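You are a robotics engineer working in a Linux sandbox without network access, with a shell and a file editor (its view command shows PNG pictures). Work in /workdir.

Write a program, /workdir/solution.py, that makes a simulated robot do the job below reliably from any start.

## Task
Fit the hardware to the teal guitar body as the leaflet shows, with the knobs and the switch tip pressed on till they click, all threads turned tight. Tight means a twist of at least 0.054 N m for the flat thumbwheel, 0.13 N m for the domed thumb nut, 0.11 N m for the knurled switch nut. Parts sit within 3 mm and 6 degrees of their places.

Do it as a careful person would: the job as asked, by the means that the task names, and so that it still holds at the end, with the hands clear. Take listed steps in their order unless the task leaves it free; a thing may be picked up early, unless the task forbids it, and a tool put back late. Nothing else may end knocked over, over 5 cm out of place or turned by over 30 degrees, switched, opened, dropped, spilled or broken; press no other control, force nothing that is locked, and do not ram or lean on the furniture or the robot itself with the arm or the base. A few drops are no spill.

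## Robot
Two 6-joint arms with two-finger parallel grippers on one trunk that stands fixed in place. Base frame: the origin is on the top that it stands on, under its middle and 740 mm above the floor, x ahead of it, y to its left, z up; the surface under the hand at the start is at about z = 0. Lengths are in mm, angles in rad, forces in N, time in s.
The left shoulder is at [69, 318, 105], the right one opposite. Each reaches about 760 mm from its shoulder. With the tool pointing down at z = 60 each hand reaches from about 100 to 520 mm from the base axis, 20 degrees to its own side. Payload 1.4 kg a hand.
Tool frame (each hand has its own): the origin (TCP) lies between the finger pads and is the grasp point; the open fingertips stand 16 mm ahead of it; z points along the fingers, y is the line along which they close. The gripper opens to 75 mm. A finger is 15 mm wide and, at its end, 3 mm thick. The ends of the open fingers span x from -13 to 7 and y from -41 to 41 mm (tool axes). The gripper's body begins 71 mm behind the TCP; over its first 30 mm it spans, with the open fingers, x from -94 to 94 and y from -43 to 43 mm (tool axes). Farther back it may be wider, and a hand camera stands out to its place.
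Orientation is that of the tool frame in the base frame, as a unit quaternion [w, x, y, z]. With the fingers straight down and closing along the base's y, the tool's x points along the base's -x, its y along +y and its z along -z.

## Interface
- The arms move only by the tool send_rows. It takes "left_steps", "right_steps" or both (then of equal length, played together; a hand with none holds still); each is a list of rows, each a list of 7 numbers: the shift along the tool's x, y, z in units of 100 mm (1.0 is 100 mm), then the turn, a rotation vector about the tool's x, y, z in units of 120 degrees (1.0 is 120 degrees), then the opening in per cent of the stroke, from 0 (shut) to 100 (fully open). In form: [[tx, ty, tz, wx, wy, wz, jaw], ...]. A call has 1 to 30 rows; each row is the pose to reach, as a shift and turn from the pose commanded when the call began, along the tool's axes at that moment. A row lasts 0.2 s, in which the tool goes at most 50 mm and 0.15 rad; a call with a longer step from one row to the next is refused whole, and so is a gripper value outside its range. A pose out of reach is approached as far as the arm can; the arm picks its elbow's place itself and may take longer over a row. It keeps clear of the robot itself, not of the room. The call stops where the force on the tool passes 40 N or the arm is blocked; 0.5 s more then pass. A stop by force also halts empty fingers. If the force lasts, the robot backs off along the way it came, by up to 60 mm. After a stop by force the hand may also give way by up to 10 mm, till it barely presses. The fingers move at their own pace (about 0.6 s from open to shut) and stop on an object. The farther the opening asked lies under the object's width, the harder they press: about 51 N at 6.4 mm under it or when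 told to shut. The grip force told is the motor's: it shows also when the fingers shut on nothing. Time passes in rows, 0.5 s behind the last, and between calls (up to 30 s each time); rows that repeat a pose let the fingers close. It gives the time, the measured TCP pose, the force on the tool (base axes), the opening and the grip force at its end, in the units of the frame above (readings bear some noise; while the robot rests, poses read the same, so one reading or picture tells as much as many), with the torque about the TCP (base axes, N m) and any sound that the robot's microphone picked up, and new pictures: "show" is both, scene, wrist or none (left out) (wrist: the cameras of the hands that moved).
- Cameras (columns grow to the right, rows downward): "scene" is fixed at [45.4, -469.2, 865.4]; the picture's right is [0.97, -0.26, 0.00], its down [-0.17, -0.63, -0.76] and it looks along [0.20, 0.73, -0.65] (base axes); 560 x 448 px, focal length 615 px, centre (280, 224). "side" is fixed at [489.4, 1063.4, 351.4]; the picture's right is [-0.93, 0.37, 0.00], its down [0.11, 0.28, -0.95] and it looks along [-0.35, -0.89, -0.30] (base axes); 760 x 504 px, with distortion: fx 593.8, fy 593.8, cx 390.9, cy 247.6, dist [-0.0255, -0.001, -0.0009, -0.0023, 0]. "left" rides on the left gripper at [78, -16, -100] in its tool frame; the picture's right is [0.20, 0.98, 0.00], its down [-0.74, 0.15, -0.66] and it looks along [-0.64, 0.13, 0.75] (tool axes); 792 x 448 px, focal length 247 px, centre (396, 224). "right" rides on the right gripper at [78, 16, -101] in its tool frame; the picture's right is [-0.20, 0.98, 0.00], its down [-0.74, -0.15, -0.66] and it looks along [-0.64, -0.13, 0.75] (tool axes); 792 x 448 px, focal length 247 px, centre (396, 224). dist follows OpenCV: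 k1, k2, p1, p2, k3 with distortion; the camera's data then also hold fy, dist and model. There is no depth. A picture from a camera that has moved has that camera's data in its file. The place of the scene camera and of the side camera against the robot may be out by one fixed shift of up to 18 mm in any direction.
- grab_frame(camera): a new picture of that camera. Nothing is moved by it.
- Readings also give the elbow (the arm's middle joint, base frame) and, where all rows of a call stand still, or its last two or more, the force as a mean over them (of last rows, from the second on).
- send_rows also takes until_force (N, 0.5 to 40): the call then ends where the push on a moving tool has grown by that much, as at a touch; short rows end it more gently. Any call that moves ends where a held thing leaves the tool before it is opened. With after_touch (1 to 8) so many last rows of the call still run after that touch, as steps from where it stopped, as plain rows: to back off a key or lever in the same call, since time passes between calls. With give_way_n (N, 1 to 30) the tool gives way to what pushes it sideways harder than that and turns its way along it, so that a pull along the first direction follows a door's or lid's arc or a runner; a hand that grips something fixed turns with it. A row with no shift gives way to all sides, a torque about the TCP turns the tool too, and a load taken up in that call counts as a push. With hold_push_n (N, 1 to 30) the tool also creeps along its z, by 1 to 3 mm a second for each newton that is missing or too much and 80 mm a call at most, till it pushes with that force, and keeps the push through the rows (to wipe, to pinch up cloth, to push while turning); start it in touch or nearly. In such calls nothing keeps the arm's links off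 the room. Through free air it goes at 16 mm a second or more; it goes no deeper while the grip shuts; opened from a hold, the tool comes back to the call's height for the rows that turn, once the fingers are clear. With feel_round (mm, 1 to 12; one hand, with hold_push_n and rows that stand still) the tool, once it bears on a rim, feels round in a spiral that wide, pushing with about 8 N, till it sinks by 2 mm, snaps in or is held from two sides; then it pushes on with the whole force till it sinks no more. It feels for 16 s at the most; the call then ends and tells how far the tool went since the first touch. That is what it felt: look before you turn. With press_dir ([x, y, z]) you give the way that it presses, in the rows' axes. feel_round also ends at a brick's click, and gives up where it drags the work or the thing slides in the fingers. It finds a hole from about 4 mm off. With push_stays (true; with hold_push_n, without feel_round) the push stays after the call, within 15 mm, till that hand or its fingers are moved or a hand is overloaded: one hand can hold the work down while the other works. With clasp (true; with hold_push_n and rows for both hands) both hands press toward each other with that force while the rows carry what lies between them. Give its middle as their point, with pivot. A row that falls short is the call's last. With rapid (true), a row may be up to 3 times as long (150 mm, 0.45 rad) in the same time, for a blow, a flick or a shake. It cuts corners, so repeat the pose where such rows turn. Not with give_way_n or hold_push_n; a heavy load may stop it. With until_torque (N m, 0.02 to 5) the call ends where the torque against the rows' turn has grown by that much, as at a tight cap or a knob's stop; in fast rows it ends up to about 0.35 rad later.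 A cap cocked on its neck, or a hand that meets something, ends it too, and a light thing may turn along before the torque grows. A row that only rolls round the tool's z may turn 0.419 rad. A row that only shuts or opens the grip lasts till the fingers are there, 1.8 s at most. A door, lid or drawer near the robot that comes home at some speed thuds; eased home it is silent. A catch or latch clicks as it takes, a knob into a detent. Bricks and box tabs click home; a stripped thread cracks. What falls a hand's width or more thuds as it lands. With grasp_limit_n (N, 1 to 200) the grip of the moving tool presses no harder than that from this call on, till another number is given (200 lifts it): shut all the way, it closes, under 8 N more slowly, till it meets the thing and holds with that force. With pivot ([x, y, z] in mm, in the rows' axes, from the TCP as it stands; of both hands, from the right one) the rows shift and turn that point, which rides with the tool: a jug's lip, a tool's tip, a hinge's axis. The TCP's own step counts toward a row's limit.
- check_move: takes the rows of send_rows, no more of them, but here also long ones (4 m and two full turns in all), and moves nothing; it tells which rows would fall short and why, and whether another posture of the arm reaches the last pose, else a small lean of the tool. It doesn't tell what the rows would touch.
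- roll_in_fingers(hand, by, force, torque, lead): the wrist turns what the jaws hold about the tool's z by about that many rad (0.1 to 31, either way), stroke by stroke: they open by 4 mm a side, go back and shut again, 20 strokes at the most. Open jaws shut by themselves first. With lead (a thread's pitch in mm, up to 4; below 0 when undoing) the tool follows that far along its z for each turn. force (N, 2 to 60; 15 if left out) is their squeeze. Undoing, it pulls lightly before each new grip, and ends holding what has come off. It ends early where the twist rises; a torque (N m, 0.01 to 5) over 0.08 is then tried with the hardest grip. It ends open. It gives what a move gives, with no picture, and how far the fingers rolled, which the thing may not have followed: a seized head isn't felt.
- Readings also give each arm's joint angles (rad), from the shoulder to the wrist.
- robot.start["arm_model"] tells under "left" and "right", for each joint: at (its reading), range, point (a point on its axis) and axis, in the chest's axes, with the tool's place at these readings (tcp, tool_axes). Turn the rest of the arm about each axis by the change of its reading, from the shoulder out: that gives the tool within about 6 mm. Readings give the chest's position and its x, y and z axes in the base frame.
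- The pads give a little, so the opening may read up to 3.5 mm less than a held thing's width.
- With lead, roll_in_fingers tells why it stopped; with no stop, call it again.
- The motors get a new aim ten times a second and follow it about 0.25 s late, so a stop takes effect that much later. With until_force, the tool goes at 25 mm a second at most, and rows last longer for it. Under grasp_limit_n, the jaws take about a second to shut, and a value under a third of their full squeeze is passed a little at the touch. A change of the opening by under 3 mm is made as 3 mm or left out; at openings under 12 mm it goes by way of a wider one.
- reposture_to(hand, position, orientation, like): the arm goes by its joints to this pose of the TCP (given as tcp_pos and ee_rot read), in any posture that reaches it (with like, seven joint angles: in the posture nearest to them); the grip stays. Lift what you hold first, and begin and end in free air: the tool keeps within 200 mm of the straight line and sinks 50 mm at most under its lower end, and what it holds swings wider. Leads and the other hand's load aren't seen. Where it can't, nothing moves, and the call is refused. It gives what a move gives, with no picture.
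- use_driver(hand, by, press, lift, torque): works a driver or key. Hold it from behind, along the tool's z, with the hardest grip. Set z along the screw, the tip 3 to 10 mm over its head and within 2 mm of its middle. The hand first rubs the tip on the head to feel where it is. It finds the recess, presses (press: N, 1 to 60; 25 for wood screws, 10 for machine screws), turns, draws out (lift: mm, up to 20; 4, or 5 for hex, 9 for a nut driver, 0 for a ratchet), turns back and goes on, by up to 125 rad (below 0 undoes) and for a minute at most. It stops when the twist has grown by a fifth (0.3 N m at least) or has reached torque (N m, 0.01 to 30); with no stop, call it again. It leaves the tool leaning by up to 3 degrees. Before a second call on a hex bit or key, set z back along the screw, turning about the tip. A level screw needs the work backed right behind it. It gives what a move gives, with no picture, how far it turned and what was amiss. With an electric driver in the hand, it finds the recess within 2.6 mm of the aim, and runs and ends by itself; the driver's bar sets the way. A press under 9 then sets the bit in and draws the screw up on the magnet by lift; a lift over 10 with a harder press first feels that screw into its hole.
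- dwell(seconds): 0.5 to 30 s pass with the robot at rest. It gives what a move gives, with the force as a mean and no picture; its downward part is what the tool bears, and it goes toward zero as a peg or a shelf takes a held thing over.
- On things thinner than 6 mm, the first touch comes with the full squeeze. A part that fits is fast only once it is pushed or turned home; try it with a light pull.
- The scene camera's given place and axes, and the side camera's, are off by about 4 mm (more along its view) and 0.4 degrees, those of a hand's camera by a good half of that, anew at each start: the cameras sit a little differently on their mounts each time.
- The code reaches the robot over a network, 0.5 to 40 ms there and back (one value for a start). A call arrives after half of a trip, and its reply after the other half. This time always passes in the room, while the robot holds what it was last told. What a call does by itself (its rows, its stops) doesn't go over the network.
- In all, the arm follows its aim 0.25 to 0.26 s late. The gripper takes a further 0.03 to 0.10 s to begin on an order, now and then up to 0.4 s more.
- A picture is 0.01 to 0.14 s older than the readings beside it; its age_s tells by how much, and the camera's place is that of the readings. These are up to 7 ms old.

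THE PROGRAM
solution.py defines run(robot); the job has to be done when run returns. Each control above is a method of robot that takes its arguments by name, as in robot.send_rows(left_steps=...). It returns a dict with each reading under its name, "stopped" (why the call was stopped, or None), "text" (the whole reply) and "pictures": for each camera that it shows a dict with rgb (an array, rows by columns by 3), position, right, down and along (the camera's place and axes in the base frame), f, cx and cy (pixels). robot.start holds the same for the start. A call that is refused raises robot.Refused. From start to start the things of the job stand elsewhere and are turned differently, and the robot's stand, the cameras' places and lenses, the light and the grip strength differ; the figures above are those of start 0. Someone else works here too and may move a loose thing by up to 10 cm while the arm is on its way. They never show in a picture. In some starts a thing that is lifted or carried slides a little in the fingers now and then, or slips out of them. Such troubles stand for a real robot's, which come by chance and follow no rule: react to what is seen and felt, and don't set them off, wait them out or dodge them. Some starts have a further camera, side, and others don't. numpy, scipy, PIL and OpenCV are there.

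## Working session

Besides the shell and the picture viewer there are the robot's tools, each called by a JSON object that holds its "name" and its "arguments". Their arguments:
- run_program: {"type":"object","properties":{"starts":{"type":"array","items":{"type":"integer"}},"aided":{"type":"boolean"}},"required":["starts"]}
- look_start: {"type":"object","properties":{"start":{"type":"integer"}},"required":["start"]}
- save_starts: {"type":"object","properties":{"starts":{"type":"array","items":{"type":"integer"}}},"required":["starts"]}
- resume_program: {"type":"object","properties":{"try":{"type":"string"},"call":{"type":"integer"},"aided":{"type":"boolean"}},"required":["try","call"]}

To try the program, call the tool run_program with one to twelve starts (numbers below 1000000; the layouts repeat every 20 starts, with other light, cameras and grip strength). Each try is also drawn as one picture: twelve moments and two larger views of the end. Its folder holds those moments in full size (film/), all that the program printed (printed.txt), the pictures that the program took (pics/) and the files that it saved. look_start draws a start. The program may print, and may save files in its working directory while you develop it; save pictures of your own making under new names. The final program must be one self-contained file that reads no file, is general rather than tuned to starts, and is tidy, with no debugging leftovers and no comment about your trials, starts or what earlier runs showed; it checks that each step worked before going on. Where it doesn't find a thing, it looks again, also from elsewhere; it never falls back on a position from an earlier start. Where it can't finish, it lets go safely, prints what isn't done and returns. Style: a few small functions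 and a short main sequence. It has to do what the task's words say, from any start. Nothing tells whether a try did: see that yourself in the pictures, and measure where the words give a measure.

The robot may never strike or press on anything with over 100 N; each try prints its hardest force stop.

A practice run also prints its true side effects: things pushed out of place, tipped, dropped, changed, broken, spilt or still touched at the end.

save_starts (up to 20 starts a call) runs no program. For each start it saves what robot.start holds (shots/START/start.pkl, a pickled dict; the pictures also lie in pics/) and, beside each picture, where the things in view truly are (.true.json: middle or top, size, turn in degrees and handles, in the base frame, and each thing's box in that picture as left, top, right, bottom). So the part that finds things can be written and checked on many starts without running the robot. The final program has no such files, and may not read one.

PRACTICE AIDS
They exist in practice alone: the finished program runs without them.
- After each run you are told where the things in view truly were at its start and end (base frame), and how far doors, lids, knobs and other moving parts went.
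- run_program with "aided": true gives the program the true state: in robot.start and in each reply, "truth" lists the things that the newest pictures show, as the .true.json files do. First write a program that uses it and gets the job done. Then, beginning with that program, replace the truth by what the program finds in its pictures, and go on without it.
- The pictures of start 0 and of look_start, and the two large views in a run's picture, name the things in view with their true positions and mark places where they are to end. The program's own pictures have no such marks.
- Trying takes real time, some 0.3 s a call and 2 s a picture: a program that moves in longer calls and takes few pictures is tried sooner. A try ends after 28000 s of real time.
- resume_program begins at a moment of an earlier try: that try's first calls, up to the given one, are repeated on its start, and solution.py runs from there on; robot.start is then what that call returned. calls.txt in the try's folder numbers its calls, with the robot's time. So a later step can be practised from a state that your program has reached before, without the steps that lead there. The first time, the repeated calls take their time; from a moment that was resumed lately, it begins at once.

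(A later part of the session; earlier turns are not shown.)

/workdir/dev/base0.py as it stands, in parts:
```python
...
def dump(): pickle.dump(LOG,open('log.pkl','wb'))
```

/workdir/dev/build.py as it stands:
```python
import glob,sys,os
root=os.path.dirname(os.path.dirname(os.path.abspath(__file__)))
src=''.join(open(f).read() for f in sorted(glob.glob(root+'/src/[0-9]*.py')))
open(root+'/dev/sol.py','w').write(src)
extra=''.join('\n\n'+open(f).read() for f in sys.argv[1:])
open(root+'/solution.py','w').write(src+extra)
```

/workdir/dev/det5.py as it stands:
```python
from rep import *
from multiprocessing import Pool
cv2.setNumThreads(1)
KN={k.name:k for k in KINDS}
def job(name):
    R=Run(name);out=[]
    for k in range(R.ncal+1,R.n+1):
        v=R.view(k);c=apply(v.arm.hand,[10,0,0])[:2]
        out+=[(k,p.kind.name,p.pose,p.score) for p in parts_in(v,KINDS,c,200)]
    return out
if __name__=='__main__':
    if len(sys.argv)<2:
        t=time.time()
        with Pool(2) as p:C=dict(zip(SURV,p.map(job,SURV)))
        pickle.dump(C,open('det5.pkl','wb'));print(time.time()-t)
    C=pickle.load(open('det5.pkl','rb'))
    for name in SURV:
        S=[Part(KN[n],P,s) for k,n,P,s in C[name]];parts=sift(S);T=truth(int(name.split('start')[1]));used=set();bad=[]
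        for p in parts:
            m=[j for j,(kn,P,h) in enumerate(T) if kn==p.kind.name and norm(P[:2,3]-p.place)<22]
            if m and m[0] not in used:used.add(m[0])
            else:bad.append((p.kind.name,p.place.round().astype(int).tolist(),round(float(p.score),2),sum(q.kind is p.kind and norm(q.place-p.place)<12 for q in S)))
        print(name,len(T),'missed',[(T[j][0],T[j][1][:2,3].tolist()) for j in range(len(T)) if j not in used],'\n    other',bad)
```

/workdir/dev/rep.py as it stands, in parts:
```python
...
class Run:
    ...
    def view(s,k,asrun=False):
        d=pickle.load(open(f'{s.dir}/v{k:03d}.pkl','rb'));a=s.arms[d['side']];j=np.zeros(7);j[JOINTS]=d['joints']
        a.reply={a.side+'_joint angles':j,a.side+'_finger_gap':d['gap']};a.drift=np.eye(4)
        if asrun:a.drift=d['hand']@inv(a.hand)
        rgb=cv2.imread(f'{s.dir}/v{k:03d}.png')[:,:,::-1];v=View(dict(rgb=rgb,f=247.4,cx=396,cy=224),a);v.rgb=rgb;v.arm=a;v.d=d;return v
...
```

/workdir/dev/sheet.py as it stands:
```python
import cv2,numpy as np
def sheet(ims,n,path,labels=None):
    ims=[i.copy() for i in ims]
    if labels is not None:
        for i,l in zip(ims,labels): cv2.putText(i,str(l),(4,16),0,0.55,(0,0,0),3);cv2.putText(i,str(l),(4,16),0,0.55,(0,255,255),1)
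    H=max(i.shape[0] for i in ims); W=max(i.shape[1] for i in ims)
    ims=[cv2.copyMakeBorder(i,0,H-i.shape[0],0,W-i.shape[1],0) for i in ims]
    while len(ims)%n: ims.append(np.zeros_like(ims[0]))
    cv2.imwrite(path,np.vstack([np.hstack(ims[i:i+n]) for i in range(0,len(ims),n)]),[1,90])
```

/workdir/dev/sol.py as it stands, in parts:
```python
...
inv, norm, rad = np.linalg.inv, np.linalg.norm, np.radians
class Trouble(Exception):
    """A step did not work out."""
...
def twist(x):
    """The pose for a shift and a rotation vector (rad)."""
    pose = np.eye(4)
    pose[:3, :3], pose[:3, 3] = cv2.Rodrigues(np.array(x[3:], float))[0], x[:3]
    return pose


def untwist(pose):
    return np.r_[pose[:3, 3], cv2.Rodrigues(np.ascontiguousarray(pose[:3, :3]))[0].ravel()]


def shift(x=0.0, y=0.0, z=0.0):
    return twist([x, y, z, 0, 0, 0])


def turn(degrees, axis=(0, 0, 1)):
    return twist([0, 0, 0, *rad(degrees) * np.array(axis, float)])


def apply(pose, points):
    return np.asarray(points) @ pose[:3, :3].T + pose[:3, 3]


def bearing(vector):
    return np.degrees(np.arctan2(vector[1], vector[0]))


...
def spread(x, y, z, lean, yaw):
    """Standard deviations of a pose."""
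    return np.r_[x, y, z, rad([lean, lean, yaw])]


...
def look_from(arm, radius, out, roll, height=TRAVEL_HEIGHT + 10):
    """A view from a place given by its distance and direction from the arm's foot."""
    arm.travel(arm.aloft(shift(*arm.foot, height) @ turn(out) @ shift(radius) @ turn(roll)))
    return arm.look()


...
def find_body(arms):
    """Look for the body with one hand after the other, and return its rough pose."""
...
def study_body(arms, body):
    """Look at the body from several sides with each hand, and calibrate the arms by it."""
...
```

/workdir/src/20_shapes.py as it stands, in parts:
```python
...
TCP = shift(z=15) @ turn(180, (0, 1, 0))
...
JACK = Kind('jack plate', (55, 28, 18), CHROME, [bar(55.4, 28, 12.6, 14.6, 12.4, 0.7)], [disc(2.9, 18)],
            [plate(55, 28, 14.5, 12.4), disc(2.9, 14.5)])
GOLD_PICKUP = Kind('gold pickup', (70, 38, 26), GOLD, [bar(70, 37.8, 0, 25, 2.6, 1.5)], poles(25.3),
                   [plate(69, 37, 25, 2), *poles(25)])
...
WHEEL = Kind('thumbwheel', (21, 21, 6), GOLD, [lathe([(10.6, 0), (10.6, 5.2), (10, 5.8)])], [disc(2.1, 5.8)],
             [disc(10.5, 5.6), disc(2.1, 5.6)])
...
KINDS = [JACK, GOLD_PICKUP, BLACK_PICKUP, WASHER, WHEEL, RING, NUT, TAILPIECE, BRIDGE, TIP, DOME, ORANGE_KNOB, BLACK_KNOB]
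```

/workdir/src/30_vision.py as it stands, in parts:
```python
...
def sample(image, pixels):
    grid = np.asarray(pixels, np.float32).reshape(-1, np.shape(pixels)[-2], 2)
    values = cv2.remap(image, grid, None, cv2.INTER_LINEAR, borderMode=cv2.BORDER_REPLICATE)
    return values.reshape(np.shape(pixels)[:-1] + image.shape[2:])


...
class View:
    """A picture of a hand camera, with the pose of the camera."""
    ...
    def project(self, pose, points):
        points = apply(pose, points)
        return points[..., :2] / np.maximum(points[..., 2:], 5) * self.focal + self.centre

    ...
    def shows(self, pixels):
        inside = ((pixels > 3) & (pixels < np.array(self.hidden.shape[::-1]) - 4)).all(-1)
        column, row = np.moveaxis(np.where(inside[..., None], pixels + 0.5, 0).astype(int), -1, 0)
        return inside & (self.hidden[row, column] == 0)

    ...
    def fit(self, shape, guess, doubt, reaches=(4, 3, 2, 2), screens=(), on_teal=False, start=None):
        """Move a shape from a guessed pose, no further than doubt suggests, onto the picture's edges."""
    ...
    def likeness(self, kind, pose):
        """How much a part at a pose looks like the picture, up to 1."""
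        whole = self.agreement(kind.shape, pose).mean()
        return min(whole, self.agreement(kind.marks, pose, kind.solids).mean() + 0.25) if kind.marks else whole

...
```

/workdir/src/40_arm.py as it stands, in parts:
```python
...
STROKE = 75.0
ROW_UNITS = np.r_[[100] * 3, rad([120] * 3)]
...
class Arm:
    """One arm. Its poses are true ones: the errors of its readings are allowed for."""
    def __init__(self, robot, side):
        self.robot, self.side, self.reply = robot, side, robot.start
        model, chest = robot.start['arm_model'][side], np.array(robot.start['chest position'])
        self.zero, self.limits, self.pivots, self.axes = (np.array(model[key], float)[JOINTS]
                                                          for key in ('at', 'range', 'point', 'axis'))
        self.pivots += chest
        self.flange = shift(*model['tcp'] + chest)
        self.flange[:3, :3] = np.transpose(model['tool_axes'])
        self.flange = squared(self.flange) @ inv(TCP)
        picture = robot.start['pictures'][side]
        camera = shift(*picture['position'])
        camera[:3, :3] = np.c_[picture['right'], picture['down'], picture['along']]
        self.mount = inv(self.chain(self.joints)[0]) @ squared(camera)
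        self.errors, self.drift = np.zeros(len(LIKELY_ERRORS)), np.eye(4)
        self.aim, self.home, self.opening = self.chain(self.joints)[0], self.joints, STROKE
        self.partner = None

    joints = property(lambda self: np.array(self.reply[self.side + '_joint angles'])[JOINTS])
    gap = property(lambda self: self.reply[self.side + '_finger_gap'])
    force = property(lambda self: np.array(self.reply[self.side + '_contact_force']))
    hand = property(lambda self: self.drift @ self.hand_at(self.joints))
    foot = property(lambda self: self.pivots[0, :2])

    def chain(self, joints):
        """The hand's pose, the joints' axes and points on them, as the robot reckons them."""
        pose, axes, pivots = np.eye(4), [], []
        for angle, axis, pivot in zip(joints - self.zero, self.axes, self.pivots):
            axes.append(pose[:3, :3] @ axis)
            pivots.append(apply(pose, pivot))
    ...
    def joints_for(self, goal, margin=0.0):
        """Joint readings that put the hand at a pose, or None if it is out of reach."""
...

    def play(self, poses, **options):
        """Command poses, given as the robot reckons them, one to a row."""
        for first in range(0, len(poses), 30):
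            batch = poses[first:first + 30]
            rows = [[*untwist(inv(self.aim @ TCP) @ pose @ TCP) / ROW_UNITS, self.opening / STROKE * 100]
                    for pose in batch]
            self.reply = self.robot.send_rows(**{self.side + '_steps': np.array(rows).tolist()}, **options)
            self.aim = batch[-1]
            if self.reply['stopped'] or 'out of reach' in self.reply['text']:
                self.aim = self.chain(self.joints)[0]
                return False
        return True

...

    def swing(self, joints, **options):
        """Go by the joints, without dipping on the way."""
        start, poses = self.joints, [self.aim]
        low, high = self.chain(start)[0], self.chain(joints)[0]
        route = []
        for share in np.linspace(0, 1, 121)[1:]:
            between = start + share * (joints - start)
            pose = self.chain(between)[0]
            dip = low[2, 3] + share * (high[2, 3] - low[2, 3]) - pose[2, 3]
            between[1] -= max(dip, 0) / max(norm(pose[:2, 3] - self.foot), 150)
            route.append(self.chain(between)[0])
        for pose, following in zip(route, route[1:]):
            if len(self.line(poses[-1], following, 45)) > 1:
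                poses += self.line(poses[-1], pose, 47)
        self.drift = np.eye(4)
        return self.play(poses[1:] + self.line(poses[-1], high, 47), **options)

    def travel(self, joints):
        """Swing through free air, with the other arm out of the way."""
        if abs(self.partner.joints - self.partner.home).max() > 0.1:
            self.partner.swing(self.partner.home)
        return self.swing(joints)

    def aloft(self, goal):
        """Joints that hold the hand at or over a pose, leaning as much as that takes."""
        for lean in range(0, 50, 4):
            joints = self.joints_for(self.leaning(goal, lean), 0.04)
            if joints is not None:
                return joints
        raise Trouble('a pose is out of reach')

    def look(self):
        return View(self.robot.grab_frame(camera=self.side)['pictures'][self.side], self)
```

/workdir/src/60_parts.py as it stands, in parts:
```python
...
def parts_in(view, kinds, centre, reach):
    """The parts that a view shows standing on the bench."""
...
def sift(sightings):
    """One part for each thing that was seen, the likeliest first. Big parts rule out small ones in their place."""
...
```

View /workdir/view/a.jpg

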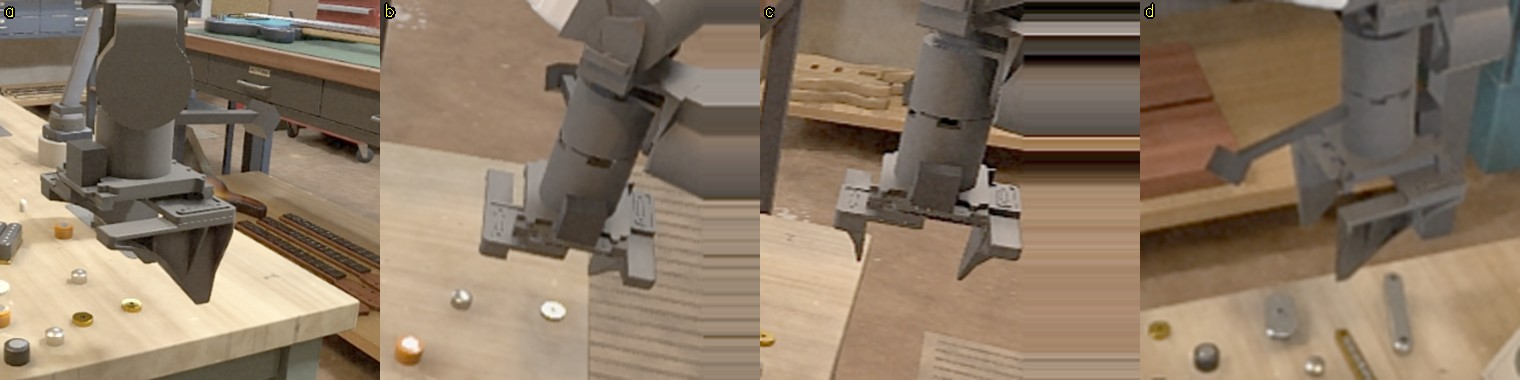

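```bash
cd /workdir
python3 - <<'E'
s=open('src/40_arm.py').read()
a=s.index('    def play(self');b=s.index('    def swing(self')
s=s[:a]+'''    def rows(self, start, poses):
        return [[*map(float, untwist(inv(start @ TCP) @ pose @ TCP) / ROW_UNITS), self.opening / STROKE * 100]
                for pose in poses]

    def play(self, poses, **options):
        """Command poses, given as the robot reckons them, one to a row. The arm keeps its present lag."""
        start = self.reading
        for first in range(0, len(poses), 30):
            batch = poses[first:first + 30]
            self.reply = self.robot.send_rows(**{self.side + '_steps': self.rows(start, batch)}, **options)
            start = batch[-1]
            if self.reply['stopped']:
                return False
        return True

    def line(self, start, end, step):
        move = untwist(inv(start) @ end)
        count = int(max(norm(move[:3]) / step, norm(move[3:]) / 0.14)) + 1
        return [start @ twist(move * k / count) for k in range(1, count + 1)]

    def reckoned(self, goal):
        joints = self.joints_for(goal)
        if joints is None:
            raise Trouble('a pose is out of reach')
        return self.chain(joints)[0]

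    def move(self, *goals, step=30, **options):
        """Go through poses in straight lines."""
        poses = [self.reading]
        for goal in goals:
            poses += self.line(poses[-1], self.reckoned(goal), step)
        return self.play(poses[1:], **options)

    def set_fingers(self, opening, **options):
        self.opening = float(np.clip(opening, 0, STROKE))
        self.play([self.reading], **options)

    def press(self, force, rows, **options):
        """Sink till the hand bears down with a force."""
        down = (self.hand @ TCP)[2, :3] * -1
        return self.play([self.reading] * rows, hold_push_n=force, press_dir=down.tolist(), **options)

'''+s[b:]
s=s.replace("start, poses = self.joints, [self.aim]","start, poses = self.joints, [self.reading]")
s=s.replace("self.aim, self.home, self.opening = self.chain(self.joints)[0], self.joints, STROKE\n        self.partner = None","self.home, self.opening, self.partner = self.joints, STROKE, None")
s=s.replace("    hand = property(","    reading = property(lambda self: self.chain(self.joints)[0])\n    hand = property(")
s=s.replace("self.mount = inv(self.chain(self.joints)[0])","self.mount = inv(self.reading)")
open('src/40_arm.py','w').write(s)
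E
cat > dev/dbg.py <<'E'
# ---- debug harness
import pickle, time, traceback, os, glob
np.set_printoptions(precision=2, suppress=True, linewidth=200)
_log = open('log.txt', 'w', buffering=1)
_n = [0]
def log(*a): print(*a, file=_log)
_view_init = View.__init__
def _vi(self, picture, arm):
    _view_init(self, picture, arm); _n[0] += 1; self.n = _n[0]
    cv2.imwrite(f'v{self.n:03d}.png', picture['rgb'][:, :, ::-1], [cv2.IMWRITE_PNG_COMPRESSION, 1])
    pickle.dump(dict(side=arm.side, joints=arm.joints, gap=arm.gap, hand=arm.hand, mount=arm.mount.copy(), truth=arm.reply.get('truth'), call=_calls[0]), open(f'v{self.n:03d}.pkl', 'wb'))
    log(f'  [view {self.n}]')
View.__init__ = _vi
_calls = [0]
class Spy:
    def __init__(s, robot): s._r = robot; s.start = robot.start; s.Refused = robot.Refused
    def __getattr__(s, name):
        f = getattr(s._r, name)
        def call(**k):
            r = f(**k); _calls[0] += 1
            if name not in ('grab_frame', 'check_move'):
                side = k.get('hand') or ('left' if 'left_steps' in k else 'right' if 'right_steps' in k else 'left')
                opts = {a: b for a, b in k.items() if not a.endswith('_steps') and a not in ('press_dir', 'hand')}
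                known = ('time_s', 'left_', 'right_', 'chest', 'left joints', 'right joints', 'truth')
                extra = ' | '.join(l for l in r['text'].split('\n') if l and not l.startswith(known))
                log(f"  #{_calls[0]} t={r['time_s']} {name.replace('send_rows', 'rows')} {side[0]} n={len(k.get(side + '_steps', []))} {opts or ''} tcp={r[side + '_tcp_pos']} F={r[side + '_contact_force']} M={r[side + '_wrist_torque']} gap={r[side + '_finger_gap']} g={r[side + '_grasp_force']} {extra}")
            return r
        return call
def show(T): return untwist(T) * [1, 1, 1, 57.296, 57.296, 57.296]
E
cat > dev/e_mech.py <<'E'
def setup(robot):
    robot = Spy(robot)
    pickle.dump({k: v for k, v in robot.start.items() if k != 'pictures'} | {'pictures': {s: robot.start['pictures'][s] for s in ('left', 'right')}}, open('start.pkl', 'wb'))
    arms = [Arm(robot, s) for s in ('left', 'right')]
    arms[0].partner, arms[1].partner = arms[::-1]
    body = find_body(arms); log('rough', show(body))
    body = study_body(arms[::-1], body); print('body', show(body))
    pickle.dump((body, [(a.errors, a.mount) for a in arms], _n[0]), open('cal.pkl', 'wb'))
    a = arms[0]; S = []
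    for r, out, roll in [(330, -35, 0), (380, 20, 0), (240, 50, 0), (230, 25, 90), (210, -10, 90), (210, -50, 90)]:
        v = look_from(a, r, out, roll); S += parts_in(v, KINDS, apply(a.hand, [10, 0, 0])[:2], 200)
    parts = sift(S)
    for p in parts: log(p.kind.name, show(p.pose), p.score)
    pickle.dump([(p.kind.name, p.pose) for p in parts], open('parts.pkl', 'wb'))
    log('READY', _calls[0])
    return arms, body, parts

def run(robot):
    arms, body, parts = setup(robot)
    a = arms[0]
    for kind, rise in ((JACK, 10), (WHEEL, 0), (GOLD_PICKUP, 15)):
        p = next(p for p in parts if p.kind is kind)
        out = bearing(p.place - a.foot)
        rolls = [out] if kind.round else [bearing(p.pose[:, 0]), bearing(p.pose[:, 0]) + 180]
        yaw = min(rolls, key=lambda r: abs((r - out + 180) % 360 - 180))
        G = shift(*p.place) @ turn(yaw); rel = inv(p.pose) @ G; rel[2, 3] = 0
        a.opening = kind.size[1] + 16
        a.travel(a.aloft(shift(z=110) @ G))
        pose = p.pose
        for h, step in ((40, 30), (20, 5), (8, 3)):
            side = apply(turn(out), [0, (h - 8) * 0.3, h])
            a.move(shift(*side) @ G, step=step)
            v = a.look()
            if h == 40: pose = max(parts_in(v, [kind], p.place, 70), key=lambda q: q.score).pose
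            f = v.fit(kind.shape, inv(v.camera) @ pose, spread(4, 4, 3, 0.3, 3), (4, 3, 2, 2)); pose = v.camera @ f.pose
            G = shift(*pose[:2, 3]) @ turn(yaw if kind.round else bearing((pose @ rel)[:, 0]))
            log(kind.name, h, 'part', show(pose), 'like %.2f sup %.2f' % (v.likeness(kind, f.pose), f.support), 'hand-G', show(inv(G) @ a.hand))
        for k in range(2):
            a.press(3, 6); log('landed', show(inv(G) @ a.hand))
        v = a.look(); f = v.fit(kind.shape, inv(v.camera) @ pose, spread(4, 4, 3, 0.3, 3), (4, 3, 2, 2)); log('in hand', show(a.mount @ f.pose))
        if rise: a.move(shift(z=rise) @ a.hand, step=4); log('risen', show(inv(G) @ a.hand))
        pose = v.camera @ f.pose
        a.set_fingers(0)
        v = a.look(); f = v.fit(kind.shape, inv(v.camera) @ pose, spread(3, 3, 1, 1, 3), (6, 4, 3, 2, 2)); held = a.mount @ f.pose; log('held', show(held), f.support)
        low = a.hand
        a.move(shift(z=45) @ low)
        v = a.look(); f = v.fit(kind.shape, inv(a.mount) @ held, spread(2, 2, 2, 3, 3)); log('lifted', show(a.mount @ f.pose), f.support)
        a.move(shift(z=6) @ low, step=10); a.press(3, 6); a.set_fingers(kind.size[1] + 16); a.move(shift(z=45) @ low); a.look()
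        a.travel(a.aloft(shift(z=110) @ G))
E
cd dev && python3 build.py dbg.py e_mech.py
```

```text
(no output)
```

{"name": "run_program", "arguments": {"starts": [0]}}

```text
start 0: the program crashed; ended at 63 s after 40 calls; force stops 0; side effects: none; picture: runs/013_start0/film.png
truly, at the start (base frame, mm): open black pickup middle [230.0, 325.0, 13.0], turned -34.0 degrees; cream pickup ring middle [375.0, 330.0, 4.0], turned 0.0 degrees; covered gold pickup middle [306.0, 317.0, 13.0], turned -7.0 degrees; cream pickup ring middle [455.0, 327.0, 4.0], turned 12.0 degrees; saddle bridge middle [495.0, 496.0, 7.0], turned -2.0 degrees; tailpiece middle [549.0, 496.0, 7.0], turned 5.0 degrees; jack plate middle [441.0, 422.0, 9.0], turned -64.0 degrees; cream switch washer middle [271.0, 415.0, 2.0], turned -67.0 degrees; flat thumbwheel middle [151.0, 505.0, 3.0], turned -61.0 degrees; domed thumb nut middle [251.0, 536.0, 7.0], turned -86.0 degrees; flat thumbwheel middle [210.0, 513.0, 3.0], turned -62.0 degrees; domed thumb nut middle [176.0, 430.0, 7.0], turned -87.0 degrees; black knob middle [294.0, 551.0, 8.0], turned -86.0 degrees; black knob middle [359.0, 473.0, 8.0], turned -71.0 degrees; orange knob middle [288.0, 484.0, 8.0], turned -87.0 degrees; orange knob middle [140.0, 306.0, 8.0], turned -126.0 degrees
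truly, at the end (base frame, mm): open black pickup middle [230.0, 325.0, 13.0], turned -34.0 degrees; cream pickup ring middle [375.0, 330.0, 4.0], turned 0.0 degrees; covered gold pickup middle [306.0, 317.0, 13.0], turned -7.0 degrees; cream pickup ring middle [455.0, 327.0, 4.0], turned 12.0 degrees; saddle bridge middle [495.0, 496.0, 7.0], turned -2.0 degrees; tailpiece middle [549.0, 496.0, 7.0], turned 5.0 degrees; jack plate middle [441.0, 422.0, 9.0], turned -64.0 degrees; cream switch washer middle [271.0, 415.0, 2.0], turned -67.0 degrees; flat thumbwheel middle [151.0, 505.0, 3.0], turned -61.0 degrees; domed thumb nut middle [251.0, 536.0, 7.0], turned -86.0 degrees; flat thumbwheel middle [210.0, 513.0, 3.0], turned -62.0 degrees; domed thumb nut middle [176.0, 430.0, 7.0], turned -87.0 degrees; black knob middle [294.0, 551.0, 8.0], turned -86.0 degrees; black knob middle [359.0, 473.0, 8.0], turned -71.0 degrees; orange knob middle [288.0, 484.0, 8.0], turned -87.0 degrees; orange knob middle [140.0, 306.0, 8.0], turned -126.0 degrees
body [343.03  64.94  43.91   0.     0.    -0.16]
Traceback (most recent call last):
  File "solution.py", line 739, in run
    p = next(p for p in parts if p.kind is kind)
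StopIteration
```

```bash
cd /workdir && tail -32 runs/013_start0/log.txt | cut -c1-200; tail -3 runs/013_start0/calls.txt | cut -c1-200; wc -l solution.py; ls runs/013_start0 | tr '\n' ' '
```

```text
  #27 t=38.7 rows l n=6  tcp=[314.2, 28.1, 134.6] F=[1.5, -1.3, 1.2] M=[0.0, -0.01, 0.0] gap=74.9 g=0.0 
  [view 13]
  #29 t=44.7 rows l n=11  tcp=[331.7, 113.8, 138.5] F=[-1.6, -0.1, -0.6] M=[-0.01, 0.0, 0.01] gap=74.9 g=0.0 
  [view 14]
  #31 t=48.6 rows l n=8  tcp=[415.9, 435.6, 137.7] F=[-4.2, -2.4, -2.3] M=[0.05, 0.01, 0.02] gap=74.9 g=0.1 
  [view 15]
  #33 t=51.7 rows l n=5  tcp=[216.3, 483.9, 136.5] F=[2.6, 1.9, 1.1] M=[0.01, 0.04, 0.01] gap=74.9 g=0.0 
  [view 16]
  #35 t=55.7 rows l n=9  tcp=[268.9, 397.2, 137.8] F=[-2.0, 1.3, -0.5] M=[0.04, -0.03, -0.1] gap=74.9 g=0.0 
  [view 17]
  #37 t=59.3 rows l n=5  tcp=[268.1, 262.6, 139.8] F=[3.8, 1.4, 2.5] M=[-0.07, -0.02, -0.05] gap=74.9 g=0.1 
  [view 18]
  #39 t=62.5 rows l n=6  tcp=[196.5, 137.3, 138.2] F=[1.9, 0.7, 1.2] M=[-0.04, 0.02, -0.06] gap=74.9 g=0.0 
  [view 19]
switch nut [384.17 425.42  -0.08   0.     0.01   0.01] 0.9738774592214958
washer [269.5  415.4   -0.26  -0.01  -0.    -0.07] 0.9678473052743817
thumbwheel [208.79 514.47  -0.    -0.    -0.    -0.01] 0.9601491333865834
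black knob [357.81 471.51  -0.35   0.01   0.01  -0.07] 0.9359093023521536
orange knob [139.   308.78  -0.17  -0.    -0.     0.  ] 0.9376791226273343
thumbwheel [149.81 508.08  -0.03   0.     0.    -0.02] 0.9562646803058087
black knob [292.9  553.05  -0.14   0.01  -0.     0.08] 0.9238039300133344
gold pickup [304.57 317.71  -0.55   0.01  -0.09  82.9 ] 0.9199832318578609
ring [452.92 326.92  -1.01   0.15   0.16 100.68] 0.9113580019007504
orange knob [286.82 484.9   -0.15   0.     0.01   0.1 ] 0.9476425909638048
bridge [494.96 493.98  -0.23  -0.01   0.01  86.89] 0.9365531175795354
tailpiece [548.26 493.29   0.05  -0.03   0.02  93.7 ] 0.9174742170911341
black pickup [229.81 324.91  -0.16   0.04  -0.03  56.46] 0.8459474410361447
domed nut [250.45 539.73   0.06  -0.    -0.    -0.04] 0.835855616789675
domed nut [175.23 432.05   0.13   0.    -0.     0.03] 0.7830559374565679
domed nut [579.54 584.88   0.01   0.     0.    -0.  ] 0.6356522826434466
switch tip [156.05 204.08  -0.07   0.01   0.    -0.01] 0.6331554380100263
READY 40
38 59.4 s grab_frame
39 62.5 s send_rows
40 62.5 s grab_frame
766 solution.py
cal.pkl calls.txt film film.png log.txt parts.pkl pics printed.txt solution.py start.pkl v001.pkl v001.png v002.pkl v002.png v003.pkl v003.png v004.pkl v004.png v005.pkl v005.png v006.pkl v006.png v007.pkl v007.png v008.pkl v008.png v009.pkl v009.png v010.pkl v010.png v011.pkl v011.png v012.pkl v012.png v013.pkl v013.png v014.pkl v014.png v015.pkl v015.png v016.pkl v016.png v017.pkl v017.png v018.pkl v018.png v019.pkl v019.png 
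```

```bash
cd /workdir/dev && python3 - <<'E'
from rep import *
R=Run('013');b=R.body;xs=np.arange(-260,220,1.);ys=np.arange(-400,300,1.);L=[]
g=np.stack(np.broadcast_arrays(xs[:,None],ys[None],-4.),-1)
for k in range(1,16):
    v=R.view(k);uv=v.project(inv(v.camera)@b,g);im=sample(v.rgb[:,:,::-1].astype(np.float32),uv);im[~v.shows(uv)]=np.nan;L.append(im)
im=np.nan_to_num(np.nanmedian(L,0));im=np.ascontiguousarray((255*(im/255)**.7).astype(np.uint8))
for x in range(-250,220,50):cv2.line(im,(0,x+260),(699,x+260),(0,0,255) if x==0 else (255,100,0))
for y in range(-400,300,50):cv2.line(im,(y+400,0),(y+400,479),(0,0,255) if y==0 else (255,100,0))
cv2.imwrite('../view/a.jpg',im)
E
```

```text
<stdin>:6: RuntimeWarning: All-NaN slice encountered
```

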